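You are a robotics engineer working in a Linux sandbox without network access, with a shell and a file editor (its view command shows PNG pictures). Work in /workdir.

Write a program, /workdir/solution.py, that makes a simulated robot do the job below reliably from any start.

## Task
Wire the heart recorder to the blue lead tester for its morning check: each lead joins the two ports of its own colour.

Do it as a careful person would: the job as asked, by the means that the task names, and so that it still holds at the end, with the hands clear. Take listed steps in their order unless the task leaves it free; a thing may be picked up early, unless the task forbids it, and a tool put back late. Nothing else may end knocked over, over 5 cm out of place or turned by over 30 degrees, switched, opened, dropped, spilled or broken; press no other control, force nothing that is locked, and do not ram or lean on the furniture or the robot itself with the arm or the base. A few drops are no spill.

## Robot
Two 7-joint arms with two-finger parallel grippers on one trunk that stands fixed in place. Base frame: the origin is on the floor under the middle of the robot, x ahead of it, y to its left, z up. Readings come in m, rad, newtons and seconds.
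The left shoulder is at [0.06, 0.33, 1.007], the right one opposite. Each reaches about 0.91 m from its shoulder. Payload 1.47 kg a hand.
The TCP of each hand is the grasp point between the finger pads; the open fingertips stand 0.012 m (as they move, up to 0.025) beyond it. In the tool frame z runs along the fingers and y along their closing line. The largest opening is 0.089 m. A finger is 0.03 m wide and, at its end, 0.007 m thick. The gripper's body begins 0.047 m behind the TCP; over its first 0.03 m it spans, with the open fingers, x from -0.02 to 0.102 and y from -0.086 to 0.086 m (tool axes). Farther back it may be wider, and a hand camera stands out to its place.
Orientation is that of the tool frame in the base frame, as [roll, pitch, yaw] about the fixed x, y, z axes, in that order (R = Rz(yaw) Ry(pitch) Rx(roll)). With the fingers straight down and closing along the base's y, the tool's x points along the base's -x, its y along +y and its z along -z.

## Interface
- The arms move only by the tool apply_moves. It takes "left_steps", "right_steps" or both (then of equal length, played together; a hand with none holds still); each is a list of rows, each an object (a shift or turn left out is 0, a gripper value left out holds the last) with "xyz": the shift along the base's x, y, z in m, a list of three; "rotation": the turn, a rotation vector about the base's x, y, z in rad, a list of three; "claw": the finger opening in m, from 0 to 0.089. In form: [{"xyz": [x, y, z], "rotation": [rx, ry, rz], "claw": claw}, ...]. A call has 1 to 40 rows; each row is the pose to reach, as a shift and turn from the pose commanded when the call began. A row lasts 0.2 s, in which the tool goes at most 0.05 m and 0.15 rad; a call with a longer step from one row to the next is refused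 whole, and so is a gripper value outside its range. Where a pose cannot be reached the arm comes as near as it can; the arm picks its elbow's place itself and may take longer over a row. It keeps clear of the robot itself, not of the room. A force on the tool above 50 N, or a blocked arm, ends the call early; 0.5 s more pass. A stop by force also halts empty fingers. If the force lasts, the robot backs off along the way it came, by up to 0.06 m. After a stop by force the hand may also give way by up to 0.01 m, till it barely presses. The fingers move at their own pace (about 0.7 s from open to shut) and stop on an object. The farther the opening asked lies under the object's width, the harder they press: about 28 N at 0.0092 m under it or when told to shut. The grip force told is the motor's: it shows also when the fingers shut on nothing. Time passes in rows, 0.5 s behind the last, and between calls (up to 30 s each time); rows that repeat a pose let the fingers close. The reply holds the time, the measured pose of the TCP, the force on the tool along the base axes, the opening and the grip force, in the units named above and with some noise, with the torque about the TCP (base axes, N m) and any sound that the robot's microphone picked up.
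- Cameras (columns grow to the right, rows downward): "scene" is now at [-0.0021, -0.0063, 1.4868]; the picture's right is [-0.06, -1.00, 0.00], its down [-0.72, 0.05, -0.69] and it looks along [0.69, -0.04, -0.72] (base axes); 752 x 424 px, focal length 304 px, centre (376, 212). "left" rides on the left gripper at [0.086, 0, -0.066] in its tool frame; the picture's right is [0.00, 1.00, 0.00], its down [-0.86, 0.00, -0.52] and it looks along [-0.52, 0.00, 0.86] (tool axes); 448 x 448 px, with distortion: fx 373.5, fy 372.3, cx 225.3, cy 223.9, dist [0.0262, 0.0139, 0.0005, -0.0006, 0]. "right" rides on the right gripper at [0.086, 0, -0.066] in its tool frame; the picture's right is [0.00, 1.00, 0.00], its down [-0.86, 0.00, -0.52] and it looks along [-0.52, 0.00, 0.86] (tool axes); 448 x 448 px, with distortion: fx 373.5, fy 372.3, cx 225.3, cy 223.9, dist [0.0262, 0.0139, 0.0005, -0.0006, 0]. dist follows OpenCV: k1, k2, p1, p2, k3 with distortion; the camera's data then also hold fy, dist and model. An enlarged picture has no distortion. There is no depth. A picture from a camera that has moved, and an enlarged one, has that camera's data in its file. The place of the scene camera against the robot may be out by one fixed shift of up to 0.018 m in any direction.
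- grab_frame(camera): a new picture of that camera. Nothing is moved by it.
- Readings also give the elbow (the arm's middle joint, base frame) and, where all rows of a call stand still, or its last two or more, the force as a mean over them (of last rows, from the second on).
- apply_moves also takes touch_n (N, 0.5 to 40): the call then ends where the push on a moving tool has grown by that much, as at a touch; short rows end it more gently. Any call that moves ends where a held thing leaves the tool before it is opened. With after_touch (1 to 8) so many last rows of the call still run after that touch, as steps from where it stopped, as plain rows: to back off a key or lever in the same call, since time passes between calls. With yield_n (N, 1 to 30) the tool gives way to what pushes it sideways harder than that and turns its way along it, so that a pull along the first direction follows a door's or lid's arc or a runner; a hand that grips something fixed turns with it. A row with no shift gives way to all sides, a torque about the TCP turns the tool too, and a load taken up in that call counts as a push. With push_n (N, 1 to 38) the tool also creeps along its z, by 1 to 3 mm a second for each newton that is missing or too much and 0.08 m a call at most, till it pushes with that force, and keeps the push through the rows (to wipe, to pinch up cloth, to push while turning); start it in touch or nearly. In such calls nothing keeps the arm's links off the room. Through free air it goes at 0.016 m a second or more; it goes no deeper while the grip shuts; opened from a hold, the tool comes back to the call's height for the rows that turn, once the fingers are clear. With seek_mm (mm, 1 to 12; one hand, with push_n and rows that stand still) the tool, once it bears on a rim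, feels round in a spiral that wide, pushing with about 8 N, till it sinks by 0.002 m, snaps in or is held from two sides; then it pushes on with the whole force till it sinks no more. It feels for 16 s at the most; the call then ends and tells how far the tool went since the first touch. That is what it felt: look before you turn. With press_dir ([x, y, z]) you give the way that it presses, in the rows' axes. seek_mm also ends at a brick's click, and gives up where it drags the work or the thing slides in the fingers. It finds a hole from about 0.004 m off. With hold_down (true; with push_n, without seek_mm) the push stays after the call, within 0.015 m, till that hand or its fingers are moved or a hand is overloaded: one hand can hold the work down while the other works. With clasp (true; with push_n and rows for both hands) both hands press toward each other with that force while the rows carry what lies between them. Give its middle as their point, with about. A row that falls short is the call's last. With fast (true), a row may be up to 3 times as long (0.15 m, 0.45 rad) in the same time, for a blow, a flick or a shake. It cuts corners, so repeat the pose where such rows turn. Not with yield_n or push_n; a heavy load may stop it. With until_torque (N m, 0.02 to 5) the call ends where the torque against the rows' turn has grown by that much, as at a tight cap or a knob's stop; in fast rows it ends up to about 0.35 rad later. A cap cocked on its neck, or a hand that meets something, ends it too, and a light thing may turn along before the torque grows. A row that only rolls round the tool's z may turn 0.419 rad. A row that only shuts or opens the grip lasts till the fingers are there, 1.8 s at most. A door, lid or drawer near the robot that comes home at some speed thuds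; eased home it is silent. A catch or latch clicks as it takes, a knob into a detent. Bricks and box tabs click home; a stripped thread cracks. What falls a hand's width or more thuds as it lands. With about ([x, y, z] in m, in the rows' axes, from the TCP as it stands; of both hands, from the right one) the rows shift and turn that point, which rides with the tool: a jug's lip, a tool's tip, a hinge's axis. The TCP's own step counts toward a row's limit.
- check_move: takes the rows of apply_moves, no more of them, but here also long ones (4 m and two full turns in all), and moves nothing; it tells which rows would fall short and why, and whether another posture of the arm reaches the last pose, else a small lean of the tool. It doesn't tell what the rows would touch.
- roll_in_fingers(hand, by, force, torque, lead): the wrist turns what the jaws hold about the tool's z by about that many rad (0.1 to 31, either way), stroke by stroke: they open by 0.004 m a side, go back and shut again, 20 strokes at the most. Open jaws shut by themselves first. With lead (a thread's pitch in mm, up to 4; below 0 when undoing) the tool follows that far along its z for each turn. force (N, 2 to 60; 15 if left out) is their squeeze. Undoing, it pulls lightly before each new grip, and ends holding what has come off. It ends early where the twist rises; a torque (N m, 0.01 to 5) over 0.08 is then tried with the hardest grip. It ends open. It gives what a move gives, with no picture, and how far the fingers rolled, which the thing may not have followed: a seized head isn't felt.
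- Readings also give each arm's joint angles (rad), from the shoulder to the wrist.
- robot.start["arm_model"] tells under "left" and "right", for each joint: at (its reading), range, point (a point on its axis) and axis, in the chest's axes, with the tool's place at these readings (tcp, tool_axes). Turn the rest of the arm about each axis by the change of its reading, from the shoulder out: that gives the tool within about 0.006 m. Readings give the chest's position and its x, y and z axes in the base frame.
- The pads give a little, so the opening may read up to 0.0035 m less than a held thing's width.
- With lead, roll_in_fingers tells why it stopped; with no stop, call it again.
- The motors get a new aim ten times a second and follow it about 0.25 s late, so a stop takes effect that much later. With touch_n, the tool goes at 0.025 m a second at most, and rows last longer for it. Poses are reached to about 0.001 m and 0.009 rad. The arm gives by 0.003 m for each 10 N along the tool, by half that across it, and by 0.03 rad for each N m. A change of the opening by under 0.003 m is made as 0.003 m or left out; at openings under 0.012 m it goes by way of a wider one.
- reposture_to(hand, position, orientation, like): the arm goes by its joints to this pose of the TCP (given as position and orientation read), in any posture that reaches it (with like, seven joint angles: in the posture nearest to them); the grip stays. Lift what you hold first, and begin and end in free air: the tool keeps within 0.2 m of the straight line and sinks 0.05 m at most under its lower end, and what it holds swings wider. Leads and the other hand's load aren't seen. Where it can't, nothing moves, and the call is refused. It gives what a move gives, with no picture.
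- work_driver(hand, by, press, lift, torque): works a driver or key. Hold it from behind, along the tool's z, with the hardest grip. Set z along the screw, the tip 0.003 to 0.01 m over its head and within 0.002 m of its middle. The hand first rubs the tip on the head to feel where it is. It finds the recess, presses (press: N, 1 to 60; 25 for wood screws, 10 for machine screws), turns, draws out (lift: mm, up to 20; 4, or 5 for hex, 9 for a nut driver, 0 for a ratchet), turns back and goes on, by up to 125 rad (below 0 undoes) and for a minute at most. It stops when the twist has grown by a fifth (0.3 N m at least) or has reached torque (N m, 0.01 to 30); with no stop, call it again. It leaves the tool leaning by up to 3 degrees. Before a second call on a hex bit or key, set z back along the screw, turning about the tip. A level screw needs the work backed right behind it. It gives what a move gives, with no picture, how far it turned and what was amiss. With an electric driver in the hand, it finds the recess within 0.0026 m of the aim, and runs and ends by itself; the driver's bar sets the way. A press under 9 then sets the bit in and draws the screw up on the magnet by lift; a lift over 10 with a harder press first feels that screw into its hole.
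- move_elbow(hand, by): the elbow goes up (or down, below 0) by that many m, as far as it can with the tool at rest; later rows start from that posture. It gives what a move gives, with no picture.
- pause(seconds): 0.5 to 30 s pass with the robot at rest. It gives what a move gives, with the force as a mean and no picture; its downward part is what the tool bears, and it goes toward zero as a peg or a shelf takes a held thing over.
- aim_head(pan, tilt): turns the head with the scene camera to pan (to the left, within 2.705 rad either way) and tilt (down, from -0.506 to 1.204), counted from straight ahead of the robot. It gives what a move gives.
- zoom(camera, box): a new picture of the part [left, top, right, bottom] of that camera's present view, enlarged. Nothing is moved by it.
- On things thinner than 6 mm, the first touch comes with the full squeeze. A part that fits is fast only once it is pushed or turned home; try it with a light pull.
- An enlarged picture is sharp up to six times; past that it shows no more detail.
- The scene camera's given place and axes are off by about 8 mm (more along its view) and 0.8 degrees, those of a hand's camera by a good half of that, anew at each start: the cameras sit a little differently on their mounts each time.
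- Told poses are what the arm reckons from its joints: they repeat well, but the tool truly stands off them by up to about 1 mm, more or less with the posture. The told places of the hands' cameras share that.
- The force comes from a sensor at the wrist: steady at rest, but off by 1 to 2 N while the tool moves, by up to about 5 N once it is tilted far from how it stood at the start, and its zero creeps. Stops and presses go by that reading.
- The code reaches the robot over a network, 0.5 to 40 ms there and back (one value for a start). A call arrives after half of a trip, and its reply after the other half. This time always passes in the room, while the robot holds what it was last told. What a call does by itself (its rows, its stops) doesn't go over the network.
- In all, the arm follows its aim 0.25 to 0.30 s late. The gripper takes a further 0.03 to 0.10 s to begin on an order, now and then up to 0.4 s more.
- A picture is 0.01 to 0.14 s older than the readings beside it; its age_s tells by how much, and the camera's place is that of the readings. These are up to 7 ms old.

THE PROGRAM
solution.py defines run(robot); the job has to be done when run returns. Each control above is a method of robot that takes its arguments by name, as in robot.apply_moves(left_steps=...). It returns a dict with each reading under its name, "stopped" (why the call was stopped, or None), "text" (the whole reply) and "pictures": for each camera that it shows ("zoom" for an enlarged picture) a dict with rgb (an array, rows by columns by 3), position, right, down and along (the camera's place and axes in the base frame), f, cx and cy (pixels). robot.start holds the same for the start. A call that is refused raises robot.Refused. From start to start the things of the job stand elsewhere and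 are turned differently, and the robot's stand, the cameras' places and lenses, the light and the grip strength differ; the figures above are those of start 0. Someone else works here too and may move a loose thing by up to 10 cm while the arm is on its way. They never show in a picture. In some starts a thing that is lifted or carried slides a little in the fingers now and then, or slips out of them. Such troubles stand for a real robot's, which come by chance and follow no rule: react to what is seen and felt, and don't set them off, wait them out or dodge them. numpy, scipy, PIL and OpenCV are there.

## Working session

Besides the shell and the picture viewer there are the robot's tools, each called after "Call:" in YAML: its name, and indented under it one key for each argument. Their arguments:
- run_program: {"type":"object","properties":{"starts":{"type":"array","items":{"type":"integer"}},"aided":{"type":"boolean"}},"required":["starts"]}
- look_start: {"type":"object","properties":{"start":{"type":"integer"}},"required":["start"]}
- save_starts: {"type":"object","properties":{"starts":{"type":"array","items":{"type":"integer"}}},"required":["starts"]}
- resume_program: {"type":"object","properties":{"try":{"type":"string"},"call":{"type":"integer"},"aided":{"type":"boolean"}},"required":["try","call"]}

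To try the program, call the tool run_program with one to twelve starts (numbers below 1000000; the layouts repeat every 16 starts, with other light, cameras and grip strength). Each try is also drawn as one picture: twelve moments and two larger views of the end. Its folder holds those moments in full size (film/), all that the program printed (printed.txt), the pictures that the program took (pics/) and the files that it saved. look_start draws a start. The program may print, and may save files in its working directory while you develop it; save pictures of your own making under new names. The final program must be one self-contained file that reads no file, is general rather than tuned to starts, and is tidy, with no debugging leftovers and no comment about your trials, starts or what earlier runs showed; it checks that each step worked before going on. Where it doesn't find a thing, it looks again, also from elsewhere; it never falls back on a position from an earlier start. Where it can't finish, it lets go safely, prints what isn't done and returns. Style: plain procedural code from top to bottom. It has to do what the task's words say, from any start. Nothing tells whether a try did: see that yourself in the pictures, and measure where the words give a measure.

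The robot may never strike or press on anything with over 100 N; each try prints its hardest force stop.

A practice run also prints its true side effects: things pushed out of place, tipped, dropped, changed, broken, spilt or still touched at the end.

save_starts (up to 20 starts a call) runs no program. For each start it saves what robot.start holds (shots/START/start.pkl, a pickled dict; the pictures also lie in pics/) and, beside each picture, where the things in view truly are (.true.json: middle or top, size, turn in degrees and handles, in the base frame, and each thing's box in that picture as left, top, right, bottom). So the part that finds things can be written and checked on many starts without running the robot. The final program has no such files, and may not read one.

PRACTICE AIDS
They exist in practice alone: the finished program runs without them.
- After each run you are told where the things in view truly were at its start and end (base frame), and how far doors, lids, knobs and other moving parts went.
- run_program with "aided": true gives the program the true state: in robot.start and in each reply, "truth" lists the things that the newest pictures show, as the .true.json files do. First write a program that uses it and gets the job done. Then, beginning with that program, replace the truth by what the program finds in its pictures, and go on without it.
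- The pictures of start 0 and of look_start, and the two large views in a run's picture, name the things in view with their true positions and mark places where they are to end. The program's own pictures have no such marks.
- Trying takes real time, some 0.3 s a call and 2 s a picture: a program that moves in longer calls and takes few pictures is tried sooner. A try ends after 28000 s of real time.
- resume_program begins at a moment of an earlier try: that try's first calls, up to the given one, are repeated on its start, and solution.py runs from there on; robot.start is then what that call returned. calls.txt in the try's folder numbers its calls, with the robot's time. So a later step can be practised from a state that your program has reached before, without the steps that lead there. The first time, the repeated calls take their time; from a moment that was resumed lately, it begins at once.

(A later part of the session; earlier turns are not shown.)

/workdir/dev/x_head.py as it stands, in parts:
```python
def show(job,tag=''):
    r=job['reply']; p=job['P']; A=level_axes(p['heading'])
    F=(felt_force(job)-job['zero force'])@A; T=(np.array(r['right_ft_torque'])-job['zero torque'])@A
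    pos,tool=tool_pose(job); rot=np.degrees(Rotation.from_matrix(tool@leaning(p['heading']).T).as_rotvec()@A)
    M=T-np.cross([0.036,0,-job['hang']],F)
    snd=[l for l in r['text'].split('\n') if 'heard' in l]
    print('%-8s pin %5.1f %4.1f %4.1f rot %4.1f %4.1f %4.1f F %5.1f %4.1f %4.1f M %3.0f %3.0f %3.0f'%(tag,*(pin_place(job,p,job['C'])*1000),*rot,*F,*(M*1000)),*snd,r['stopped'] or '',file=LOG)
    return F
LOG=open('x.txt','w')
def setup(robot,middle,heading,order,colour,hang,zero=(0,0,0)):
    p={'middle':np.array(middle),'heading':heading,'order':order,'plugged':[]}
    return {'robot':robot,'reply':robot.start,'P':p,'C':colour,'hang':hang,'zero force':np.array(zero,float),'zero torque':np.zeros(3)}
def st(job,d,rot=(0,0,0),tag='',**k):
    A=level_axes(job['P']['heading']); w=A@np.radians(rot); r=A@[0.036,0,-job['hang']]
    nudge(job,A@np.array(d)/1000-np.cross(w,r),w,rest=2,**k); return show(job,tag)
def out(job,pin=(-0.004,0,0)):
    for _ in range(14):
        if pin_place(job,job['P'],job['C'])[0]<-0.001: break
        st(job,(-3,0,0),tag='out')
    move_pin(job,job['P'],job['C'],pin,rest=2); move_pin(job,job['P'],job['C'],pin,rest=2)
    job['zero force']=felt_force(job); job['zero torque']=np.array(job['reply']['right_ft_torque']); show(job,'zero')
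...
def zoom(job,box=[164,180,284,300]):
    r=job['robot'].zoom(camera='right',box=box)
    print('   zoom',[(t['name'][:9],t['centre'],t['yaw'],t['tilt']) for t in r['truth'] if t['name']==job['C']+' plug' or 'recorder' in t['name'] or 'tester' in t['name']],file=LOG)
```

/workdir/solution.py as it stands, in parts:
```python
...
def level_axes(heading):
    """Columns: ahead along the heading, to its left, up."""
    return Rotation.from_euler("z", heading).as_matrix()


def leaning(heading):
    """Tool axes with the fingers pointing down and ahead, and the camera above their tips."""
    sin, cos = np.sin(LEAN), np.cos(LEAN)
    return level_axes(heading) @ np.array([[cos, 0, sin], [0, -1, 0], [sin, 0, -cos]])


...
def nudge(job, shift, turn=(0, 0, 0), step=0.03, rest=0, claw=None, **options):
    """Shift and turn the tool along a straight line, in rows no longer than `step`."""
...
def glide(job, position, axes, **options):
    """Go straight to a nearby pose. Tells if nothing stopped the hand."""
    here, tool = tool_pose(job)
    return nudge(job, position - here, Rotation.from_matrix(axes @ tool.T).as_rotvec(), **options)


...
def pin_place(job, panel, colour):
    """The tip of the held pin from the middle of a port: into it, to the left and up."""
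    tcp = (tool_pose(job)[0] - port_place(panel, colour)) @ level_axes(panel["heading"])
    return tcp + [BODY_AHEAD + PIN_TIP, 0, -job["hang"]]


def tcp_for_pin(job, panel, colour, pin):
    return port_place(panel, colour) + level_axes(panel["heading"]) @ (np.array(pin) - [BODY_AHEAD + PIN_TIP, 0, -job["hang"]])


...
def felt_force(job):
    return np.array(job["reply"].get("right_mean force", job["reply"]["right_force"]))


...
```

```bash
cd /workdir; cat runs/016_start2/x.txt; echo; cut -c1-220 runs/017_start2/x.txt
```

```text
zero     pin  -4.0  0.5  0.6 rot  0.2  0.1 -0.0 F   0.0  0.0  0.0 M   0   0   0 
in       pin  -2.0  0.1  0.1 rot  0.2  0.1 -0.0 F  -0.0  0.2 -0.1 M  -4 -24 -16 
in       pin  -0.1  0.6  0.1 rot  0.2  0.1 -0.0 F  -0.2  0.1  0.0 M  -4 -22  -5 
in       pin   1.4 -0.3  0.3 rot  0.2  0.1 -0.0 F  -0.5 -0.3  0.2 M -14 -23 -10 
in       pin   2.8 -0.0  0.2 rot  0.1  0.2 -0.1 F  -3.5 -0.9  1.0 M   2 -53   4 
in       pin   3.7 -0.3  0.3 rot  0.1  0.3 -0.1 F  -6.0 -1.3  1.6 M  -0 -58   6 
in       pin   6.2  0.3 -0.4 rot  0.1  0.4 -0.1 F  -5.1 -1.5  0.8 M -13 -49 -14 
in       pin   7.1  0.0 -0.3 rot  0.1  0.5 -0.1 F  -6.6 -1.1  1.1 M -21 -20 -29 
in       pin   7.6  0.1 -0.5 rot  0.1  0.6 -0.1 F  -8.0 -1.4  1.6 M -35 -17 -31 
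in       pin   7.6  0.1 -0.5 rot  0.1  0.6  0.0 F  -9.2 -0.8  2.1 M -27  -6 -31 
in       pin   7.7  0.3 -0.6 rot  0.0  0.8 -0.1 F -11.8 -1.5  3.1 M -60   1 -55 
up+1     pin   7.7  0.3 -0.6 rot  0.0  0.9 -0.1 F -11.2 -1.5  1.9 M -60  13 -47 
up+1     pin   7.8  0.3 -0.6 rot -0.0  1.0 -0.0 F -10.3 -1.3  0.5 M -43 -28 -42 
up-1     pin   7.8  0.3 -0.6 rot  0.0  0.9 -0.1 F -11.3 -1.5  1.9 M -49   8 -36 
up-1     pin   7.8  0.3 -0.7 rot  0.0  0.8 -0.1 F -12.1 -1.6  3.4 M -56  43 -51 
up-1     pin   7.8  0.3 -0.9 rot  0.0  0.8 -0.1 F -12.7 -1.7  4.6 M -54  76 -39 
up-1     pin   7.9  0.1 -1.2 rot  0.0  0.7 -0.1 F -13.2 -1.7  5.8 M -64  95 -38 
up+1     pin   7.9  0.1 -1.1 rot  0.0  0.8 -0.1 F -12.0 -1.4  3.6 M -70  66 -48 
up+1     pin   8.0  0.1 -1.1 rot -0.0  0.9 -0.0 F -11.2 -1.3  2.2 M -53  45 -42 
left+1   pin   8.0  0.1 -1.1 rot -0.0  0.9 -0.0 F -11.1 -1.4  2.0 M -62  48 -51 
left+1   pin   8.0  0.2 -1.0 rot -0.1  1.0 -0.2 F -11.9 -2.3  2.4 M -70  24 -47 
left-1   pin   8.0  0.2 -1.0 rot -0.1  1.0 -0.2 F -11.9 -2.3  2.4 M -69  44 -46 
left-1   pin   8.0  0.2 -1.0 rot  0.0  1.0 -0.1 F -11.2 -1.4  2.0 M -60  66 -59 
left-1   pin   8.0  0.1 -1.1 rot  0.1  0.9  0.0 F -10.5 -0.3  1.6 M -56  57 -69 
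left-1   pin   8.0  0.0 -1.1 rot  0.1  0.9  0.1 F  -9.7  0.6  1.2 M -49  31 -73 
left+1   pin   8.0  0.0 -1.0 rot  0.1  0.9  0.1 F -10.3  0.0  1.5 M -44  26 -30 
left+1   pin   8.0  0.0 -1.0 rot  0.1  0.9  0.1 F -10.5 -0.2  1.6 M -49  46 -43 
pitch+1  pin   8.5  0.5 -0.7 rot -0.1  1.7  0.0 F -11.2 -1.0  2.3 M -42  16 -35 
pitch+1  pin   8.8  0.6 -0.3 rot -0.1  2.9 -0.0 F -10.4 -0.7  1.7 M -39 -27 -55 
pitch-1  pin   8.5  0.6 -0.7 rot -0.2  2.1  0.0 F -10.9 -0.6  1.6 M -40  48 -39 
pitch-1  pin   8.1  0.3 -1.0 rot -0.1  0.9  0.1 F  -8.8 -0.5  0.9 M -11  52 -30 
more     pin   8.1  0.4 -1.0 rot -0.2  1.0  0.0 F -11.2 -1.6  2.1 M  -6  49 -12 
pitch-1  pin   7.8  0.5 -1.4 rot -0.2  0.2 -0.1 F -12.4 -1.6  3.4 M   3  57  -3 
pitch-1  pin   7.4  0.5 -1.8 rot -0.3 -1.1 -0.1 F -12.0 -1.0  3.4 M -19 136 -35 
pitch+1  pin   8.3  0.5 -1.3 rot -0.2  0.3 -0.1 F -13.1 -1.4  3.3 M -30  77 -30 
pitch+1  pin   8.7  0.6 -0.9 rot -0.3  1.2 -0.2 F -13.2 -1.6  3.0 M   4  31 -22 
yaw+1    pin   8.8 -0.3 -1.0 rot  0.1  1.1  1.1 F -12.8 -0.6  2.8 M -29  26 -38 
yaw+1    pin   8.8 -0.6 -1.1 rot -0.4  1.0  2.0 F -10.4 -0.8  1.7 M -24  53 -71 
yaw-1    pin   8.8 -0.2 -1.1 rot -0.2  0.9  1.2 F -11.1 -1.2  2.0 M -25  58 -17 
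yaw-1    pin   8.8  0.4 -0.6 rot  0.1  1.1  0.2 F -11.1 -1.0  1.9 M -40  45 -25 
yaw-1    pin   8.7  1.0 -1.0 rot -0.4  0.8 -0.7 F -12.0 -1.0  3.4 M -60  58 -43 
yaw-1    pin   8.9  1.5 -0.8 rot -0.1  1.1 -1.8 F -11.3 -1.3  2.3 M -14  43  76 
yaw+1    pin   8.9  1.0 -0.9 rot -0.3  1.1 -0.9 F -10.6 -0.8  2.1 M -56  34 -42 
yaw+1    pin   8.8  0.5 -1.1 rot -0.2  0.8  0.0 F -11.3 -1.1  3.0 M -26 101 -49 
in       pin   8.9  0.5 -1.0 rot -0.2  0.9  0.1 F -12.6 -0.6  2.6 M  -9  64 -39 
in       pin   8.9  0.6 -1.0 rot -0.2  1.0  0.1 F -16.4 -1.6  5.1 M -34 109 -23 
out      pin   8.8  0.5 -1.1 rot -0.2  0.7  0.0 F  -9.3 -1.0  2.4 M -20 113 -25 
out      pin   8.7  0.5 -0.9 rot -0.2  0.4  0.1 F  -2.3 -0.0 -2.4 M  -5  22 -10 
out      pin   8.4  0.5  0.4 rot -0.1  0.0  0.1 F   0.7 -0.3 -2.2 M -23 -32 -31 
out      pin   6.6  0.6  0.5 rot -0.1 -0.2  0.1 F   4.7  0.1 -1.8 M -12  34 -13 
out      pin   1.2  0.4  0.6 rot -0.1  0.0  0.1 F  -0.1  0.2  0.0 M -35  -1 -27 
out      pin  -1.9  0.2  0.6 rot -0.1  0.0  0.1 F  -0.3  0.3  0.0 M -37 -15 -40 
zero     pin  -4.1 -0.0  0.5 rot -0.1  0.0  0.1 F   0.0  0.0  0.0 M   0   0   0 

zero     pin  -3.8 -0.1  0.4 rot  0.2  0.1 -0.0 F   0.0  0.0  0.0 M   0   0   0 
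in       pin  -1.6  0.2  0.2 rot  0.2  0.1 -0.0 F   0.1  0.1  0.0 M -11   3 -12 
in       pin   0.1 -0.4  0.1 rot  0.2  0.1 -0.0 F  -0.1  0.0  0.2 M  -0  14   9 
in       pin   2.1  0.1  0.1 rot  0.2  0.1 -0.0 F  -1.5 -0.6  0.6 M  15  -2  13 
in       pin   2.9 -0.0  0.4 rot  0.1  0.2 -0.1 F  -3.9 -1.1  1.0 M  -4 -45  -1 
in       pin   3.8 -0.2  0.1 rot  0.1  0.3 -0.1 F  -6.3 -1.4  1.8 M  23 -40  20 
in       pin   6.2 -0.0 -0.1 rot  0.1  0.3 -0.1 F  -4.8 -0.9  0.7 M -27 -15 -17 
in       pin   7.1  0.0 -0.2 rot  0.1  0.5  0.0 F  -7.3 -0.9  1.4 M -26  13 -29 
in       pin   7.5  0.0 -0.7 rot  0.1  0.6  0.0 F  -8.9 -0.7  2.4 M -40  12 -25 
in       pin   7.6  0.1 -0.7 rot  0.1  0.7 -0.0 F  -9.3 -0.7  2.1 M -29  11 -24 
in       pin   7.6  0.1 -0.7 rot -0.0  0.8 -0.2 F -12.1 -1.5  3.1 M -39  14 -35 
   zoom [('red plug', [0.685, -0.202, 0.781], 61.0, 92), ('heart rec', [0.821, -0.134, 0.783], -88.0, 0), ('lead test', [0.79, -0.374, 0.783], -100.0, 0)]
in       pin   7.6  0.0 -0.8 rot  0.0  0.9 -0.0 F -14.1 -1.4  3.7 M -40  59 -29 
in       pin   7.7  0.1 -1.1 rot  0.0  1.1 -0.1 F -16.2 -1.1  4.4 M -55  67 -29 
in       pin   7.8  0.1 -1.1 rot  0.0  1.2  0.1 F -17.7 -1.0  4.2 M -48  74 -25 
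   zoom [('red plug', [0.686, -0.202, 0.781], 53.0, 93), ('heart rec', [0.821, -0.134, 0.783], -88.0, 0), ('lead test', [0.79, -0.374, 0.783], -100.0, 0)]
in       pin   8.0  0.2 -1.3 rot -0.0  1.4  0.0 F -19.5 -0.9  4.8 M -37 105 -16 
in       pin   8.6  0.2 -1.7 rot  0.0  1.6  0.2 F -21.2 -1.0  5.5 M -43 182 -14 
   zoom [('red plug', [0.686, -0.202, 0.78], 48.0, 94), ('heart rec', [0.821, -0.134, 0.783], -88.0, 0), ('lead test', [0.79, -0.374, 0.783], -100.0, 0)]
relax    pin   7.9  0.0  0.4 rot  0.2  0.0  0.2 F   1.5  1.0 -1.9 M -22   8  -6 
   zoom [('red plug', [0.686, -0.202, 0.782], 88.0, 90), ('heart rec', [0.821, -0.134, 0.783], -88.0, 0), ('lead test', [0.79, -0.374, 0.783], -100.0, 0)]
         pin -22.7 -0.2 -0.1 rot  0.2  0.0  0.2 F  -0.5 -0.1  0.4 M  13  12  23 
         pin -22.3  0.0 -13.0 rot  0.2  0.0  0.2 F  -0.1 -0.1  0.7 M   1   1  12 
   zoom [('red plug', [0.686, -0.202, 0.781], 76.0, 92), ('heart rec', [0.821, -0.134, 0.783], -88.0, 0), ('lead test', [0.79, -0.374, 0.783], -100.0, 0)]
gap6.0   pin -22.5 -0.1 -13.2 rot  0.2  0.0  0.2 F  -0.4 -0.2  0.5 M   5   0  -3 
   zoom [('red plug', [0.686, -0.202, 0.781], 79.0, 92), ('heart rec', [0.821, -0.134, 0.783], -88.0, 0), ('lead test', [0.79, -0.374, 0.783], -100.0, 0)]
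sh       pin -22.5 -0.1 -13.2 rot  0.2  0.1  0.1 F  -3.0 -0.0  1.0 M   0 -51   1 
sh       pin -22.4  0.0 -13.4 rot  0.2  0.2  0.1 F  -7.7 -0.4  2.4 M  -0 -90 -15 
sh       pin -22.5  0.0 -14.0 rot  0.2  0.3  0.1 F  -9.9 -0.3  3.2 M -13 -111  -8 
sh       pin -22.4  0.1 -14.1 rot  0.2  0.5  0.2 F -13.3 -0.2  3.5 M -25 -159 -23 
   zoom [('red plug', [0.686, -0.202, 0.781], 71.0, 93), ('heart rec', [0.821, -0.134, 0.783], -88.0, 0), ('lead test', [0.79, -0.374, 0.783], -100.0, 0)]
sh       pin -22.4  0.1 -14.4 rot  0.2  0.5  0.3 F -15.4 -0.2  4.1 M -14 -160 -13 
sh       pin -22.5  0.0 -14.6 rot  0.1  0.7  0.2 F -20.4 -1.0  6.2 M  -5 -186  -4 
sh       pin -22.5  0.1 -14.6 rot  0.1  0.7  0.2 F -23.1 -1.0  7.4 M  -4 -187  -3 
sh       pin -22.5  0.1 -14.6 rot  0.1  0.8  0.2 F -25.2 -1.0  8.2 M  -4 -177 -15 
   zoom [('red plug', [0.686, -0.202, 0.78], 66.0, 94), ('heart rec', [0.821, -0.134, 0.783], -88.0, 0), ('lead test', [0.79, -0.374, 0.783], -100.0, 0)]
sh       pin -22.4  0.1 -14.5 rot  0.1  1.0  0.2 F -30.1 -1.7 10.3 M  -8 -244  -9 
sh       pin -22.4  0.1 -14.5 rot  0.1  1.0  0.2 F -32.3 -1.6 11.2 M   1 -242 -11 
sh       pin -20.0 -0.1 -14.0 rot  0.1  1.0  0.2 F -31.8 -1.5 11.2 M  -2 -210  33 
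sh       pin -20.0 -0.1 -14.0 rot  0.1  1.1  0.2 F -34.1 -1.5 12.2 M -21 -207  13 
   zoom [('red plug', [0.687, -0.202, 0.78], 66.0, 94), ('heart rec', [0.823, -0.134, 0.783], -88.0, 0), ('lead test', [0.79, -0.374, 0.783], -100.0, 0)]
   zoom [('red plug', [0.687, -0.202, 0.78], 66.0, 94), ('heart rec', [0.823, -0.134, 0.783], -88.0, 0), ('lead test', [0.79, -0.374, 0.783], -100.0, 0)]
         pin -20.0 -0.1 -14.1 rot  0.2  0.9  0.2 F -23.0 -1.1  7.4 M -11 -143  19 
         pin -24.8 -1.1 -12.9 rot -0.1  0.0  0.2 F   0.2  0.3  0.5 M -46   3 -49 
   zoom [('red plug', [0.687, -0.202, 0.781], 79.0, 92), ('heart rec', [0.823, -0.134, 0.783], -88.0, 0), ('lead test', [0.79, -0.374, 0.783], -100.0, 0)]
```

```bash
cd /workdir; python3 dev/sum.py 015; grep -h "press 12" runs/015_start*/log.txt | cut -c1-330
```

```text
== 015_start0
   red   [.6247, .0388]  #34 s.82 h95 tw-8 c13./15.4 z0.0008 firm g0.0122 p1 face0.0014 12>10.9 -7>10.6 OK
   black [.6364, .1168]  #90 s.72 h92 tw-40 c2.3/5.55 z0.0012 firm g0.0125 p30 faceNone FAIL LAY z0.0043
   white [.5763, .1394]  #249 s.60 h87 tw0 c0.0/0.00 z0.0004 firm g0.0125 p1 face0.0008 12>9.7 -7>6.2 16>10.2 -7>7.1 20>11.6 -7>6.8 FAIL LAY z0.0010
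   black [.6499, .073]  #340 s.72 h21 tw0 c4.9/4.95 z0.0006 firm g0.0125 p1 face-0.0005 12>9.0 -7>8.6 OK
   white [.6242, .0923]  #393 s.79 h17 tw0 c0.0/0.00 z0.0007 firm g0.0125 p1 face-0.0002 12>8.8 -7>8.3 OK
   white [.5812, -.2396]  #449 s.77 h-90 tw0 c0.0/0.00 z0.0005 firm g0.0125 p1 face0.0004 12>8.8 -7>5.6 16>8.9 -7>5.9 20>9.8 -7>9.0 OK
   black [.6421, -.2683]  #538 s.71 h-74 tw16 c0.9/4.24 z0.0006 firm g0.0125 p3 face-0.0004 12>6.9 -7>6.3 OK
   red   [.652, -.3354]  #600 s.74 h-67 tw32 c0.0/2.64 z0.0007 firm g0.0125 p25 face0.0003 12>5.0 -7>0.9 16>12.3 -7>8.2 20>12.2 -7>8.3 FAIL LAY z0.0114
   red   [.5824, -.2634]  #763 s.70 h-4 tw0 c3.9/3.91 z0.0005 firm g0.0122 p1 face-0.0001 12>8.5 -7>7.8 OK
   green [.5291, -.3423]  #817 s.71 h-92 tw0 c0.0/0.00 z0.0003 firm g0.0125 p1 face-0.0005 12>11.3 -7>10.8 OK
   green [.5471, .0428]  #874 s.78 h101 tw15 c0.4/2.07 z0.0006 firm g0.0125 p1 face-0.0018 12>6.8 -7>6.1 OK
     END t=1238.6 calls=935 real=1943 cpu=53
== 015_start1
     !! #68 apply_moves [0.6853, -0.3583, 0.8053] [-7.1, 1.2, 1.1] 0.0124 None ['heard: snap']
   red   [.6679, -.5438]  #34 s.80 h-81 tw15 c0.1/1.54 z0.0000 firm g0.0129 p1 face-0.0018 12>10.7 -7>10.2 OK
   black [.6721, -.297]  #90 s.76 h-76 tw16 c0.0/1.97 z0.0001 firm g0.0124 p1 face-0.0017 12>7.6 -7>7.0 OK
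   green [.5638, -.4935]  #148 s.71 h-88 tw0 c0.0/0.00 z-0.0000 firm g0.0124 p1 face-0.0005 12>9.5 -7>5.5 16>9.2 -7>8.1 OK
   green [.5658, -.0992]  #220 s.80 h71 tw0 c4.0/4.07 z0.0010 firm g0.0124 p1 face-0.0001 12>8.3 -7>7.7 OK
   white [.5955, -.4156]  #276 s.73 h-93 tw7 c0.0/0.69 z-0.0000 firm g0.0129 p1 face-0.0018 12>10.4 -7>9.9 OK
   red   [.6014, -.086]  #334 s.74 h120 tw-7 c12./14.7 z0.0009 firm g0.0124 p1 face-0.0007 12>8.2 -7>7.7 OK
   black [.6199, -.0642]  #390 s.68 h111 tw-15 c2.7/4.10 z0.0013 firm g0.0124 p3 face-0.0024 12>3.3 -7>2.9 16>7.6 -7>7.1 OK
  no plug
   white [.5776, -.0365]  #482 s.73 h70 tw0 c0.0/0.00 z0.0012 firm g0.0124 p1 face-0.0008 12>7.5 -7>6.6 OK
     END t=735.3 calls=539 real=1096 cpu=47
== 015_start2
   red   [.6329, -.1159]  #32 s.79 h90 tw0 c9.5/10.5 z0.0003 firm g0.0124 p1 face-0.0005 12>8.0 -7>5.0 16>7.9 -7>4.8 20>8.4 -7>7.6 OK
   black [.5961, -.0017]  #119 s.76 h98 tw0 c1.2/1.23 z0.0002 firm g0.0124 p1 face-0.0005 12>8.5 -7>8.3 OK
   black [.6494, -.39]  #177 s.67 h-61 tw0 c0.0/0.03 z0.0005 firm g0.0124 p1 face-0.0001 12>8.5 -7>4.7 16>9.0 -7>8.2 OK
   green [.671, -.5845]  #247 s.81 h-90 tw24 c0.0/2.04 z0.0011 firm g0.0124 p1 face-0.0000 12>7.8 -7>2.3 16>8.1 -7>7.0 OK
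   red   [.6406, -.5204]  #321 s.76 h-79 tw0 c0.0/0.03 z0.0003 firm g0.0124 p1 face-0.0007 12>7.7 -7>-0.0 16>7.9 -7>7.0 OK
   white [.576, -.4247]  #398 s.71 h-82 tw0 c0.0/0.00 z0.0004 firm g0.0124 p1 face0.0004 12>8.9 -7>8.2 OK
   white [.5424, -.0328]  #453 s.61 h82 tw0 c0.0/0.00 z0.0002 firm g0.0124 p1 face0.0009 12>10.4 -7>7.1 16>10.3 -7>9.4 OK
  no plug
  no plug
     END t=693.1 calls=531 real=954 cpu=43
== 015_start3
   green [.5438, -.0051]  #32 s.73 h92 tw0 c1.2/1.26 z0.0002 firm g0.0125 p1 face0.0003 12>9.1 -7>8.7 OK
   black [.6565, -.2708]  #88 s.69 h-89 tw48 c10./14.3 z0.0079 None g0.0
   black [.6576, -.2738]  #108 s.73 h-88 tw48 c8.2/12.8 z0.0039 None g0.0
   red   [.6255, .1186]  #128 s.80 h91 tw-7 c8.5/10.4 z-0.0004 firm g0.0125 p1 face0.0017 12>10.1 -7>9.8 OK
   white [.5785, .1017]  #184 s.45 h90 tw0 c0.0/0.00 z-0.0003 firm g0.0125 p1 face0.0013 12>9.8 -7>2.0 16>10.4 -7>6.7 20>11.0 -7>10.4 OK
   white [.5796, -.243]  #281 s.73 h-82 tw0 c0.0/0.00 z0.0006 firm g0.0125 p1 face-0.0001 12>10.0 -7>9.6 OK
   black [.6631, -.2763]  #336 s.79 h-73 tw48 c3.9/9.73 z0.0022 None g0.0
   black [.6747, -.2754]  #356 s.77 h-59 tw48 c0.0/5.23 z0.0007 firm g0.0116 NOCARRY NOFACE FAIL
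     !! #372 reposture_to [0.53, -0.2479, 0.8967] [0.4, 0.1, 0.2] 0.0887 stopped (right hand): the arm was blocked (forearm on something outside); the commanded pose is now the measured one ['the right forearm leant on something, up to
   black [.6787, -.2737]  #376 s.74 h-40 tw0 c0.3/2.99 z0.0001 firm g0.0125 p1 face-0.0011 12>11.2 -7>10.9 OK
   red   [.6349, -.2782]  #432 s.83 h-79 tw0 c0.1/0.10 z0.0007 firm g0.0125 p1 face0.0010 12>9.6 -7>8.9 OK
   green [.5491, -.3159]  #489 s.76 h-86 tw0 c0.0/0.00 z0.0006 firm g0.0125 p1 face-0.0001 12>9.5 -7>9.0 OK
  no plug
  no plug
     END t=813.9 calls=561 real=1033 cpu=57
      press 12.0 lim 12.9 -> [10.9, 0.6, -0.3] 6.0:-4.2,-0.6,1.0 7.3:-4.5,-0.6,1.4 9.1:-6.0,-0.6,2.1 9.8:-8.5,-0.8,2.4 10.6:-10.4,-1.1,2.2 10.9:-11.5,-1.4,1.9
      press 12.0 lim 12.3 -> [9.7, 0.0, -0.5] 5.6:-5.4,-0.9,1.0 8.3:-4.2,0.1,0.4 9.0:-7.3,-0.9,1.6 9.6:-9.9,-1.7,2.0 9.6:-10.1,-1.1,1.7 9.7:-12.7,-2.9,2.7
      press 12.0 lim 11.0 -> [9.0, 0.4, -0.2] 4.1:-4.1,-0.0,0.7 5.6:-4.4,-0.1,0.6 7.1:-6.1,-0.6,1.5 7.9:-7.9,-1.2,2.1 8.5:-10.2,-1.5,1.9 9.0:-11.6,-1.9,2.1
      press 12.0 lim 11.3 -> [8.8, 0.5, -0.4] 3.7:-4.8,-1.4,1.5 4.5:-6.8,-2.2,1.9 7.1:-4.4,-1.3,0.6 8.0:-7.8,-2.5,1.6 8.5:-10.6,-2.6,2.1 8.6:-10.8,-1.8,1.5 8.8:-12.6,-2.2,2.0
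      press 12.0 lim 11.9 -> [8.8, 0.2, -0.7] 4.7:-5.2,-0.5,1.2 7.3:-3.8,-0.3,0.8 7.9:-6.3,-0.9,1.9 8.4:-8.3,-0.9,1.7 8.8:-12.7,-0.8,2.5
      press 12.0 lim 11.1 -> [6.9, 0.2, 0.6] 3.3:-6.1,-0.5,1.4 3.7:-8.4,-0.9,1.2 6.4:-7.4,-0.9,0.1 6.9:-10.1,-1.6,1.2 6.9:-11.9,-0.8,0.9
      press 12.0 lim 11.8 -> [5.0, 1.6, 1.5] 2.9:-6.3,-0.6,-0.1 3.6:-8.4,-0.6,-0.9 4.4:-9.9,-0.5,-1.4 4.7:-10.5,-0.4,-1.2 5.0:-12.2,-0.4,-1.4
      press 12.0 lim 11.4 -> [8.5, 0.0, -0.6] 4.0:-5.6,-0.1,1.4 6.1:-5.6,-0.1,1.2 7.5:-5.9,0.1,0.8 7.9:-8.7,-0.1,1.8 8.5:-12.3,-0.5,2.7
      press 12.0 lim 11.0 -> [11.3, 0.0, -0.4] 3.7:-3.1,0.1,0.5 6.4:-3.2,0.1,0.4 7.5:-5.5,0.2,1.2 8.5:-8.1,0.2,2.1 9.0:-9.1,0.2,1.7 9.6:-10.9,0.1,2.0 9.7:-11.1,0.1,1.9 11.3:-9.7,0.1,1.4
      press 12.0 lim 9.7 -> [6.8, 0.3, -0.3] 2.1:-6.0,-0.9,1.1 3.0:-8.0,-1.0,1.4 5.6:-5.7,-0.6,0.7 6.0:-8.6,-1.3,1.3 6.4:-11.0,-1.1,1.5 6.5:-11.0,-1.1,1.4 6.8:-12.7,-1.1,1.1
      press 12.0 lim 9.7 -> [10.7, 0.2, 0.3] 3.3:-2.5,1.3,-0.2 5.0:-2.5,1.4,-0.3 6.3:-5.0,1.6,0.7 7.6:-7.0,0.4,0.9 8.6:-7.2,0.3,0.8 10.7:-7.1,0.2,1.0
      press 12.0 lim 9.8 -> [7.6, 0.6, -0.6] 2.9:-4.5,0.8,1.2 5.4:-4.0,0.7,0.8 6.0:-6.2,0.4,1.5 6.8:-8.3,0.3,1.2 7.5:-10.3,-0.5,1.9 7.6:-12.5,-0.5,2.2
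      press 12.0 lim 11.0 -> [9.5, 0.3, -0.9] 5.4:-2.9,-0.7,0.2 7.0:-4.0,-0.7,0.7 7.8:-6.1,-0.7,1.4 8.6:-8.5,-0.6,2.1 9.2:-10.0,-0.6,2.0 9.5:-11.8,-1.3,1.8
      press 12.0 lim 11.4 -> [8.3, -0.2, -0.8] 4.0:-5.7,-0.9,1.8 4.8:-7.8,-0.7,2.0 7.0:-5.9,-0.5,0.1 8.0:-9.4,-0.9,1.3 8.2:-10.8,-1.0,1.7 8.3:-13.1,-1.1,2.8
      press 12.0 lim 9.7 -> [10.4, -0.0, -0.6] 4.1:-3.4,0.1,1.2 5.7:-4.0,0.0,1.4 6.5:-5.9,-0.2,1.8 7.0:-7.7,-0.2,1.7 8.1:-10.0,-0.2,2.1 9.2:-10.3,-0.0,1.5 9.2:-10.1,-0.0,1.5 10.4:-10.2,-0.1,1.3
      press 12.0 lim 10.8 -> [8.2, -0.0, -0.7] 2.8:-3.7,0.8,-0.6 5.2:-5.4,0.3,-0.3 7.0:-6.3,0.4,1.3 7.5:-8.1,0.4,1.3 7.8:-10.3,0.4,1.6 8.2:-11.3,0.4,1.2
      press 12.0 lim 9.1 -> [3.3, 0.2, 0.4] 1.0:-6.7,0.1,1.3 2.1:-8.8,-0.0,1.3 2.4:-10.3,-0.2,1.5 2.9:-11.1,-0.0,1.5 3.3:-11.5,-0.0,1.3
      press 12.0 lim 10.7 -> [7.5, -0.1, -2.6] 3.1:-4.4,-0.7,1.6 4.2:-7.0,-1.4,1.6 4.2:-9.7,-1.9,2.0 4.3:-10.9,-1.2,1.7 6.6:-9.4,-0.9,0.5 7.4:-9.2,-0.5,0.6 7.5:-12.7,-0.7,1.8
      press 12.0 lim 11.0 -> [8.0, 0.2, -0.6] 3.2:-4.3,-0.1,0.8 6.0:-4.9,0.5,0.5 7.0:-6.3,0.3,1.3 7.6:-8.7,0.6,1.7 7.9:-10.7,0.6,2.1 8.0:-12.2,-0.2,3.0
      press 12.0 lim 11.0 -> [8.5, 0.0, -0.3] 4.0:-4.8,-0.2,0.0 5.9:-5.1,-0.6,0.1 7.2:-7.5,-0.7,1.2 7.7:-9.2,-0.8,1.5 8.3:-11.0,-0.6,1.3 8.5:-11.9,-0.8,1.6
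      press 12.0 lim 11.4 -> [8.5, -0.3, -1.2] 4.1:-4.3,-1.1,1.2 5.8:-4.9,-1.2,0.9 7.4:-5.4,-1.3,0.2 8.0:-7.9,-1.4,1.0 8.5:-10.7,-1.6,1.9 8.5:-12.9,-1.8,3.1
      press 12.0 lim 11.5 -> [7.8, 0.2, -0.7] 5.0:-3.1,0.8,0.3 6.6:-3.1,0.7,0.1 7.2:-6.4,0.8,1.4 7.4:-9.5,0.6,2.5 7.8:-11.5,0.6,2.5
      press 12.0 lim 10.8 -> [7.7, 0.2, 0.1] 3.3:-6.5,-0.1,0.5 6.0:-5.6,0.0,0.1 6.8:-7.9,-0.2,1.2 7.2:-10.7,-0.3,2.2 7.7:-11.7,-0.3,1.8
      press 12.0 lim 11.9 -> [8.9, 0.0, -0.8] 4.4:-5.4,0.3,1.1 5.2:-7.2,0.2,0.9 8.0:-5.9,0.3,0.2 8.5:-8.6,0.1,1.3 8.8:-10.4,0.2,1.3 8.9:-12.7,0.1,1.9
      press 12.0 lim 12.4 -> [10.4, 0.1, -0.1] 5.0:-4.3,-1.7,1.1 6.0:-6.2,-1.8,1.7 8.4:-4.4,-1.4,1.2 9.2:-6.7,-1.0,1.3 9.9:-9.2,-1.1,2.0 10.4:-11.6,-1.2,2.3
      press 12.0 lim 11.8 -> [9.1, 0.5, -1.3] 4.7:-3.5,0.7,0.3 6.9:-3.7,0.3,0.4 7.9:-4.8,0.4,1.0 8.6:-7.2,-0.6,1.8 8.8:-10.2,-1.1,2.3 9.1:-12.0,-1.4,2.8
      press 12.0 lim 13.2 -> [10.1, 1.0, -0.8] 5.4:-4.9,0.7,1.0 6.5:-7.7,-0.8,1.8 9.1:-6.0,-0.5,1.2 9.5:-8.9,-1.4,1.7 9.7:-10.5,-1.5,1.7 10.1:-12.0,-1.4,1.9
      press 12.0 lim 12.8 -> [9.8, 0.9, -1.2] 4.5:-3.9,-0.2,0.7 5.9:-7.3,-1.3,1.2 8.5:-4.8,0.1,0.1 8.8:-6.8,-0.3,0.5 9.7:-10.5,-2.6,1.5 9.7:-10.5,-1.9,1.5 9.8:-12.1,-2.5,2.1
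      press 12.0 lim 11.4 -> [10.0, 0.5, -0.3] 4.6:-3.5,1.3,-0.6 7.1:-3.7,0.5,-0.6 8.3:-6.1,0.0,0.7 8.9:-8.5,-0.1,1.6 9.2:-9.2,0.1,0.8 9.8:-10.5,0.5,0.9 10.0:-11.7,0.4,1.3
      press 12.0 lim 10.4 -> [11.2, 0.9, -1.1] 3.1:-3.1,0.7,0.3 5.7:-3.3,0.3,0.6 7.1:-4.8,0.2,1.2 8.2:-7.8,-0.0,1.6 8.7:-9.2,-0.2,1.6 9.1:-10.0,-0.2,1.0 10.0:-10.7,-0.1,1.1 11.2:-10.5,-0.8,1.3
      press 12.0 lim 12.5 -> [9.6, 0.6, -1.0] 5.4:-6.5,-0.5,1.8 7.4:-5.0,-0.4,0.9 8.4:-7.1,-0.5,1.3 9.0:-10.0,-0.0,2.2 9.1:-10.6,-0.0,1.7 9.6:-12.1,-0.5,2.0
      press 12.0 lim 11.4 -> [9.5, 0.2, -1.5] 4.1:-4.0,0.6,0.1 6.8:-3.0,0.4,-0.3 7.8:-5.8,0.6,0.9 8.6:-8.2,0.1,1.4 9.3:-9.3,0.2,0.9 9.3:-10.7,0.3,1.2 9.5:-12.6,0.3,1.7
```

```bash
cd /workdir; cat > dev/x3.py <<'EOF'
K=np.array([[2.3,0.6,-0.8],[0.3,1.0,-0.15],[-0.7,-0.3,1.4]])
def newton(job,Ft,gain=0.8,pitch=0.0):
    A=level_axes(job['P']['heading']); F=(felt_force(job)-job['zero force'])@A
    e=F-np.array([-Ft,0,0]); d=gain*np.linalg.solve(K,e); 
    d*=min(1,2.0/max(abs(d[0]),1e-6))
    return st(job,d,(0,-pitch*(K@d)[0],0),tag='n%d'%Ft)
def run(robot):
    job=setup(robot,[0.703,-0.1394,0.7823],0.0304,('white','black','green','red'),'red',0.0231)
    nudge(job,(0,0,0),rest=2)
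    out(job)
    st(job,(2,0,0)); st(job,(2,0,0)); st(job,(2,0,0))
    for Ft in (4,4,6,6,8,8,10,10,12,12,14,14,14,16,16,16,18,18,18):
        newton(job,Ft)
        if pin_place(job,job['P'],job['C'])[0]>0.0135: break
    zoom(job)
    out(job); zoom(job)
    st(job,(2,0,0)); st(job,(2,0,0)); st(job,(2,0,0))
    A=level_axes(job['P']['heading'])
    for F in (12,17):
        job['reply']=robot.apply_moves(right_steps=[{}]*20,push_n=F,press_dir=A[:,0].tolist(),yield_n=1)
        print(job['reply']['text'][:900],file=LOG); show(job,'push%d'%F)
    zoom(job)
    LOG.close()
EOF
cat src/[1-7]*.py dev/x_head.py dev/x3.py > solution.py
```

```text
(no output)
```

Call:
resume_program:
  try: "015_start2"
  call: 51
  aided: true

```text
start 2: the program ran to its end; ended at 134 s after 43 calls; force stops 1, the hardest at 50 N; side effects: w red lead a is still touched; picture: runs/018_start2/film.png
truly, at the start (base frame, m): green lead middle [0.669, -0.386, 0.742]; green plug middle [0.669, -0.19, 0.746], turned 6.0 degrees; green plug middle [0.669, -0.582, 0.746], turned 6.0 degrees; white lead middle [0.56, -0.229, 0.742]; white plug middle [0.542, -0.034, 0.746], turned 11.0 degrees; white plug middle [0.578, -0.424, 0.746], turned 11.0 degrees; red lead middle [0.633, -0.307, 0.743]; red plug middle [0.63, -0.111, 0.746], turned 4.0 degrees; red plug middle [0.632, -0.503, 0.746], turned 5.0 degrees; black lead middle [0.622, -0.192, 0.742]; black plug middle [0.595, 0.002, 0.746], turned 14.0 degrees; black plug middle [0.649, -0.386, 0.746], turned 15.0 degrees; round tape measure middle [0.6, 0.08, 0.749], turned -90.0 degrees; rounds card middle [0.645, 0.179, 0.797], turned -180.0 degrees; thick memo pad middle [0.695, 0.073, 0.748],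 turned -87.0 degrees; small ward tablet middle [0.645, 0.255, 0.802], turned -180.0 degrees
truly, at the end (base frame, m): green lead middle [0.669, -0.386, 0.742]; green plug middle [0.669, -0.19, 0.746], turned 6.0 degrees; white lead middle [0.559, -0.229, 0.742]; white plug middle [0.542, -0.034, 0.746], turned 12.0 degrees; white plug middle [0.577, -0.424, 0.746], turned -177.0 degrees; red lead middle [0.611, -0.358, 0.751]; red plug middle [0.682, -0.203, 0.783], turned 104.0 degrees; black lead middle [0.622, -0.192, 0.742]; black plug middle [0.595, 0.002, 0.746], turned 14.0 degrees; black plug middle [0.649, -0.386, 0.746], turned 15.0 degrees; heart recorder middle [0.814, -0.137, 0.783], turned -88.0 degrees; lead tester middle [0.79, -0.374, 0.783], turned -100.0 degrees; thick memo pad middle [0.695, 0.073, 0.748], turned -87.0 degrees; round tape measure middle [0.6, 0.08, 0.749], turned -90.0 degrees; chart marker middle [0.791, 0.145, 0.758], turned -90.0 degrees; rounds card middle [0.645, 0.179, 0.797], turned -180.0 degrees
```

```bash
cd /workdir; cut -c1-900 runs/018_start2/x.txt; ls runs/018_start2/pics
```

```text
zero     pin  -3.8 -0.1  0.4 rot  0.2  0.1 -0.0 F   0.0  0.0  0.0 M   0   0   0 
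         pin  -1.6  0.2  0.2 rot  0.2  0.1 -0.0 F   0.1  0.1  0.0 M -11   3 -12 
         pin   0.1 -0.4  0.1 rot  0.2  0.1 -0.0 F  -0.1  0.0  0.2 M  -0  14   9 
         pin   2.1  0.1  0.1 rot  0.2  0.1 -0.0 F  -1.5 -0.6  0.6 M  15  -2  13 
n4       pin   2.8 -0.2  0.5 rot  0.2  0.4  0.1 F  -2.8 -0.3 -0.7 M   9  12  -0 
n4       pin   2.8 -0.2  0.5 rot  0.2  0.4  0.1 F  -3.0 -0.3 -0.7 M   9  -4 -11 
n6       pin   3.5 -0.5  0.3 rot  0.2  0.4  0.2 F  -4.5  1.0 -0.4 M -19   3  -5 
n6       pin   3.5 -0.3  0.3 rot  0.2  0.4  0.1 F  -4.5 -0.1 -0.3 M -13  26 -16 
n8       pin   4.4 -0.4  0.6 rot  0.2  0.6  0.2 F  -7.1  0.4  0.5 M -24 -14 -23 
n8       pin   4.5 -0.4  0.7 rot  0.1  0.7  0.1 F  -5.9  0.3 -0.8 M -13   4 -13 
n10      pin   7.1 -0.4  0.7 rot  0.2  0.6  0.2 F  -4.8  1.1 -1.3 M -31   2 -30 
n10      pin   7.6 -0.3  0.9 rot  0.2  0.8  0.2 F  -7.7  0.7 -0.5 M -30   5 -24 
n12      pin   7.9 -0.1  0.7 rot  0.1  0.8  0.1 F  -9.8 -0.0  0.3 M -43  -4 -40 
n12      pin   8.2 -0.1  0.8 rot  0.1  1.0  0.1 F -11.8  0.0  0.1 M -23 -17 -31 
n14      pin   8.3 -0.1  0.9 rot  0.1  1.1  0.1 F -12.4 -0.0  0.3 M -22 -15 -30 
n14      pin   8.7 -0.2  1.4 rot -0.0  1.3  0.1 F -13.2  0.0 -0.2 M -11   9 -11 
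n14      pin   8.7 -0.2  1.4 rot -0.0  1.3  0.1 F -13.1  0.1 -0.2 M -22  10 -22 
n16      pin   9.2 -0.2  1.5 rot -0.0  1.3  0.1 F -14.8  0.2  0.4 M -44   5 -36 
n16      pin   9.5 -0.2  1.5 rot -0.0  1.6  0.1 F -16.7  0.2  0.1 M -44  -1 -49 
n16      pin   9.5 -0.2  1.5 rot  0.0  1.5  0.2 F -15.0  0.2 -0.8 M -34 -25 -37 
n18      pin   9.6 -0.2  1.6 rot  0.0  1.6  0.2 F -17.1  0.2  0.1 M -32  -1 -36 
n18      pin   9.7 -0.2  1.6 rot  0.0  1.6  0.2 F -17.0  0.1  0.0 M -52 -11 -55 
n18      pin  10.1 -0.3  1.6 rot  0.0  1.7  0.2 F -18.7  0.2  0.4 M -43 -25 -48 
   zoom [('red plug', [0.687, -0.202, 0.783], 116.0, 88), ('heart rec', [0.821, -0.134, 0.783], -88.0, 0), ('lead test', [0.79, -0.374, 0.783], -100.0, 0)]
out      pin  10.0 -0.3  1.6 rot  0.1  1.2  0.2 F -10.7  0.9 -2.6 M -32 -53 -62 
out      pin   9.9 -0.3  1.6 rot  0.1  1.0  0.2 F  -5.8  1.0 -4.6 M -57 -108 -55 
out      pin   9.7 -0.3  1.9 rot  0.2  0.6  0.2 F  -0.7  2.5 -9.4 M -33 -235 -59 
out      pin   9.4 -0.2  2.3 rot  0.2  0.1  0.2 F   5.6  3.3 -11.9 M -58 -328 -80 
out      pin   8.3  1.2  2.1 rot  0.3 -0.3  0.1 F   9.6  4.0 -13.7 M -26 -433 -123 
out      pin   5.8  1.0  2.5 rot  0.4 -0.3  0.2 F  10.7  4.3 -13.7 M -34 -437 -133 
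out      pin   1.3  0.2  2.6 rot  0.3 -0.2  0.2 F   8.7  3.6 -12.5 M   2 -391 -51 
out      pin  -1.2 -0.0  2.7 rot  0.3 -0.4  0.0 F   8.7  3.3 -11.8 M -21 -398 -108 
zero     pin  -2.9  0.0  3.0 rot -0.2 -0.3  0.2 F   0.0  0.0  0.0 M   0   0   0 
   zoom [('red plug', [0.676, -0.202, 0.783], 121.0, 87), ('heart rec', [0.811, -0.137, 0.783], -89.0, 0), ('lead test', [0.79, -0.374, 0.783], -100.0, 0)]
         pin  -2.8  0.0  3.0 rot -0.2 -0.1  0.2 F  -3.7 -0.3  1.2 M -11 -21  23 
         pin  -2.7  0.0  3.0 rot -0.2  0.2  0.3 F  -8.9 -1.2  3.0 M   1  34  61 
         pin  -2.6  0.1  3.0 rot -0.2  0.4  0.2 F -12.3 -0.5  5.7 M  16 111  26 
time_s: 131.0
left_position: [0.3301, 0.3792, 1.1198]
left_orientation: [-3.142, 0.002, 3.141]
left_force: [0.4, -0.2, 0.0]
left_mean force: [0.31, -0.15, 0.05]
left_ft_torque: [0.03, 0.06, 0.0]
left_finger_gap: 0.0888
left_gripper_force: 0.1
left_joint angles: [0.524, -0.761, -0.412, 2.166, -0.283, 1.688, -2.958]
left_elbow: [-0.074, 0.432, 1.252]
right_position: [0.6634, -0.2027, 0.8076]
right_orientation: [3.103, -0.579, 0.051]
right_force: [-10.4, -0.4, 1.1]
right_mean force: [-10.98, -0.61, 1.61]
right_ft_torque: [0.14, 0.55, 0.09]
right_finger_gap: 0.012
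right_gripper_force: 27.8
right_joint angles: [0.585, 0.539, -0.363, 2.129, 0.009, -0.052, 0.274]
right_elbow: [0.2311, -0.2389, 1.233]
right joints allow a turn about the tool's z of: [3.84, -4.363]
chest position: [-0.0002, 0.0002, 1.0069]
chest axes: [[1.0, 0.0, 0.0003], [0.0, 1.0, 0.0], [-0.0003, 0.0, 1.0]]
head pan, tilt: [-0.
push12   pin   0.5  0.9  2.2 rot -1.8  6.8 -0.1 F -25.5 -2.1  8.3 M  -9 161  14 
time_s: 134.0
left_position: [0.3304, 0.3792, 1.1197]
left_orientation: [-3.142, 0.0, 3.141]
left_force: [0.3, -0.2, 0.1]
left_mean force: [0.31, -0.17, 0.07]
left_ft_torque: [0.02, 0.05, 0.0]
left_finger_gap: 0.0888
left_gripper_force: 0.1
left_joint angles: [0.524, -0.761, -0.412, 2.166, -0.283, 1.688, -2.958]
left_elbow: [-0.074, 0.432, 1.252]
right_position: [0.6705, -0.204, 0.8077]
right_orientation: [3.1, -0.56, 0.042]
right_force: [0.1, -0.1, -1.3]
right_mean force: [-14.01, -1.55, 1.14]
right_ft_torque: [0.11, 0.35, 0.1]
right_finger_gap: 0.012
right_gripper_force: 28.2
right_joint angles: [0.572, 0.552, -0.358, 2.091, 0.012, -0.007, 0.272]
right_elbow: [0.2341, -0.24, 1.2309]
right joints allow a turn about the tool's z of: [3.665, -4.189]
chest position: [0.0001, 0.0002, 1.0069]
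chest axes: [[1.0, 0.0, 0.0], [0.0, 1.0, 0.0], [0.0, 0.0, 1.0]]
head pan, tilt: [-0.223, 0.787]
stop
push17   pin   7.6 -0.6  2.3 rot -2.0  7.9 -0.7 F -28.6 -2.9  7.8 M -25 -126  55 stopped in row 13 (right hand): the force on the tool passed its limit at 50 N (the readings are from after the stop); the commanded pose is now the measured one
   zoom [('red plug', [0.682, -0.203, 0.783], 104.0, 89), ('heart rec', [0.814, -0.137, 0.783], -88.0, 0), ('lead test', [0.79, -0.374, 0.783], -100.0, 0)]
065_right.json
065_right.png
096_zoom.json
096_zoom.png
108_zoom.json
108_zoom.png
116_zoom.json
116_zoom.png
```

```bash
cd /workdir; ls runs/016_start2/pics runs/017_start2/pics; cat dev/mont.py; python3 dev/mont.py dev/a.png 3 0.8 runs/016_start2/pics/*zoom.png runs/018_start2/pics/096_zoom.png
```

```text
runs/016_start2/pics:
064_right.json
064_right.png
068_zoom.json
068_zoom.png
081_zoom.json
081_zoom.png
121_zoom.json
121_zoom.png
124_zoom.json
124_zoom.png

runs/017_start2/pics:
065_right.json
065_right.png
081_zoom.json
081_zoom.png
086_zoom.json
086_zoom.png
089_zoom.json
089_zoom.png
100_zoom.json
100_zoom.png
103_zoom.json
103_zoom.png
105_zoom.json
105_zoom.png
111_zoom.json
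111_zoom.png
117_zoom.json
117_zoom.png
122_zoom.json
122_zoom.png
123_zoom.json
123_zoom.png
128_zoom.json
128_zoom.png
import sys, numpy as np, cv2
from PIL import Image
# usage: mont.py out cols scale files...
out=sys.argv[1]; cols=int(sys.argv[2]); sc=float(sys.argv[3]); fs=sys.argv[4:]
ims=[]
for f in fs:
    im=np.array(Image.open(f).convert('RGB'))
    if sc!=1: im=cv2.resize(im,None,fx=sc,fy=sc,interpolation=cv2.INTER_CUBIC if sc>1 else cv2.INTER_AREA)
    im=im.copy(); cv2.putText(im,'/'.join(f.split('/')[-1:])[:-4],(4,14),0,0.45,(255,255,0),1)
    ims.append(im)
H=max(i.shape[0] for i in ims); W=max(i.shape[1] for i in ims)
rows=(len(ims)+cols-1)//cols
m=np.zeros((rows*H,cols*W,3),np.uint8)
for k,im in enumerate(ims):
    m[(k//cols)*H:(k//cols)*H+im.shape[0],(k%cols)*W:(k%cols)*W+im.shape[1]]=im
Image.fromarray(m).save(out)
```

View /workdir/dev/a.png

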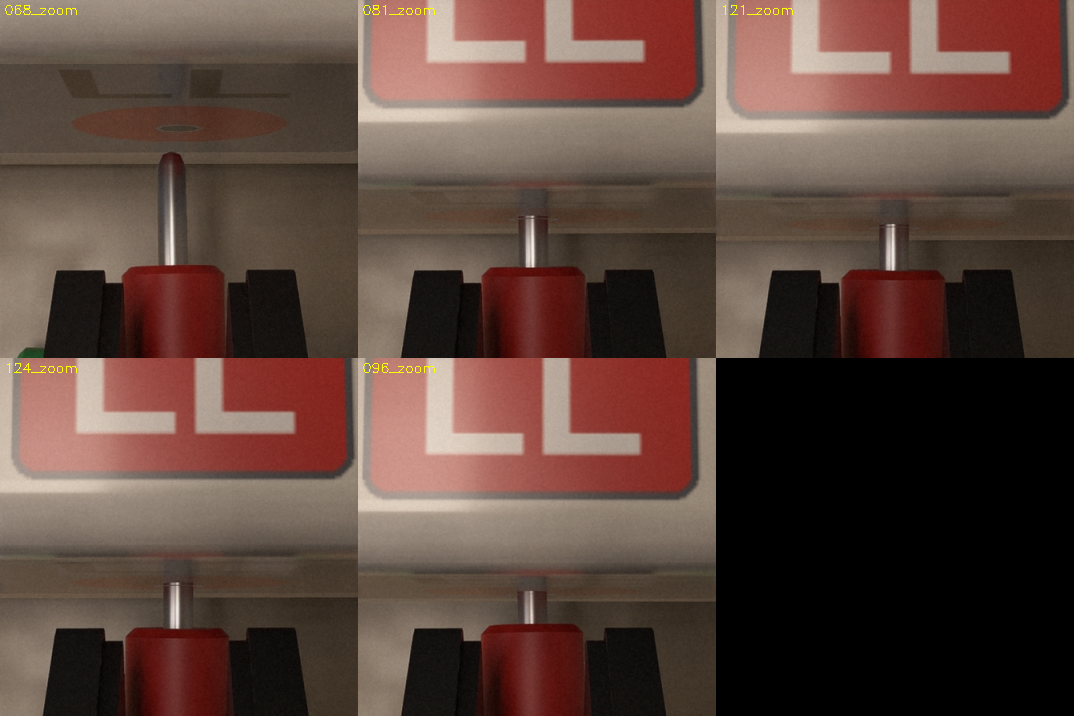

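```bash
cd /workdir; cat >> dev/x_head.py <<'EOF'
K=np.array([[2.3,0.6,-0.8],[0.3,1.0,-0.15],[-0.7,-0.3,1.4]])
def newton(job,Ft,gain=0.8,pitch=0.0,cap=1.5):
    A=level_axes(job['P']['heading']); F=(felt_force(job)-job['zero force'])@A
    e=gain*(F-np.array([-Ft,0,0])); e[0]=np.clip(e[0],-cap*2,cap*2); d=np.linalg.solve(K,e)
    f=st(job,d,(0,0,0),tag='n%d'%Ft); return f
def depth(job): return pin_place(job,job['P'],job['C'])[0]*1000
def back(job):
    for Ft in (6,3,0,-3,-5,-7,-9,-11,-13,-15,-17,-19,-20,-20,-20):
        if depth(job)<0.5: break
        if Ft>-(felt_force(job)-job['zero force'])[0]: continue
        newton(job,Ft,cap=2)
def place(job,pin,rot=(0,0,0)):
    A=level_axes(job['P']['heading']); w=A@np.radians(rot); r=A@[0.036,0,-job['hang']]
    for _ in range(2):
        glide(job,tcp_for_pin(job,job['P'],job['C'],np.array(pin)/1000)-np.cross(w,r),Rotation.from_rotvec(w).as_matrix()@leaning(job['P']['heading']),rest=2)
    job['zero force']=felt_force(job); job['zero torque']=np.array(job['reply']['right_ft_torque']); show(job,'zero')
EOF
python3 - <<'EOF'
import re
p='/workdir/dev/x_head.py'; s=open(p).read()
s=s.replace("*(pin_place(job,p,job['C'])*1000),*rot","*(pin_place(job,p,job['C'])*1000+np.cross(np.radians(rot),[36,0,-job['hang']*1000])),*rot")
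open(p,'w').write(s)
EOF
cat > dev/x4.py <<'EOF'
def run(robot):
    job=setup(robot,[0.703,-0.1394,0.7823],0.0304,('white','black','green','red'),'red',0.0231)
    nudge(job,(0,0,0),rest=2)
    for rot in ((0,0,-1.5),(0,0,1.5),(0,-1.5,-0.7),(0,-3,0)):
        print('ROT',rot,file=LOG)
        place(job,(-3,0,0.2),rot)
        st(job,(2,0,0)); st(job,(2,0,0))
        for k in range(16):
            f=newton(job,12,cap=1.0)
            if depth(job)>13.5 or -f[0]>11.3: break
        zoom(job)
        back(job)
    LOG.close()
EOF
cat src/[1-7]*.py dev/x_head.py dev/x4.py > solution.py
```

```text
(no output)
```

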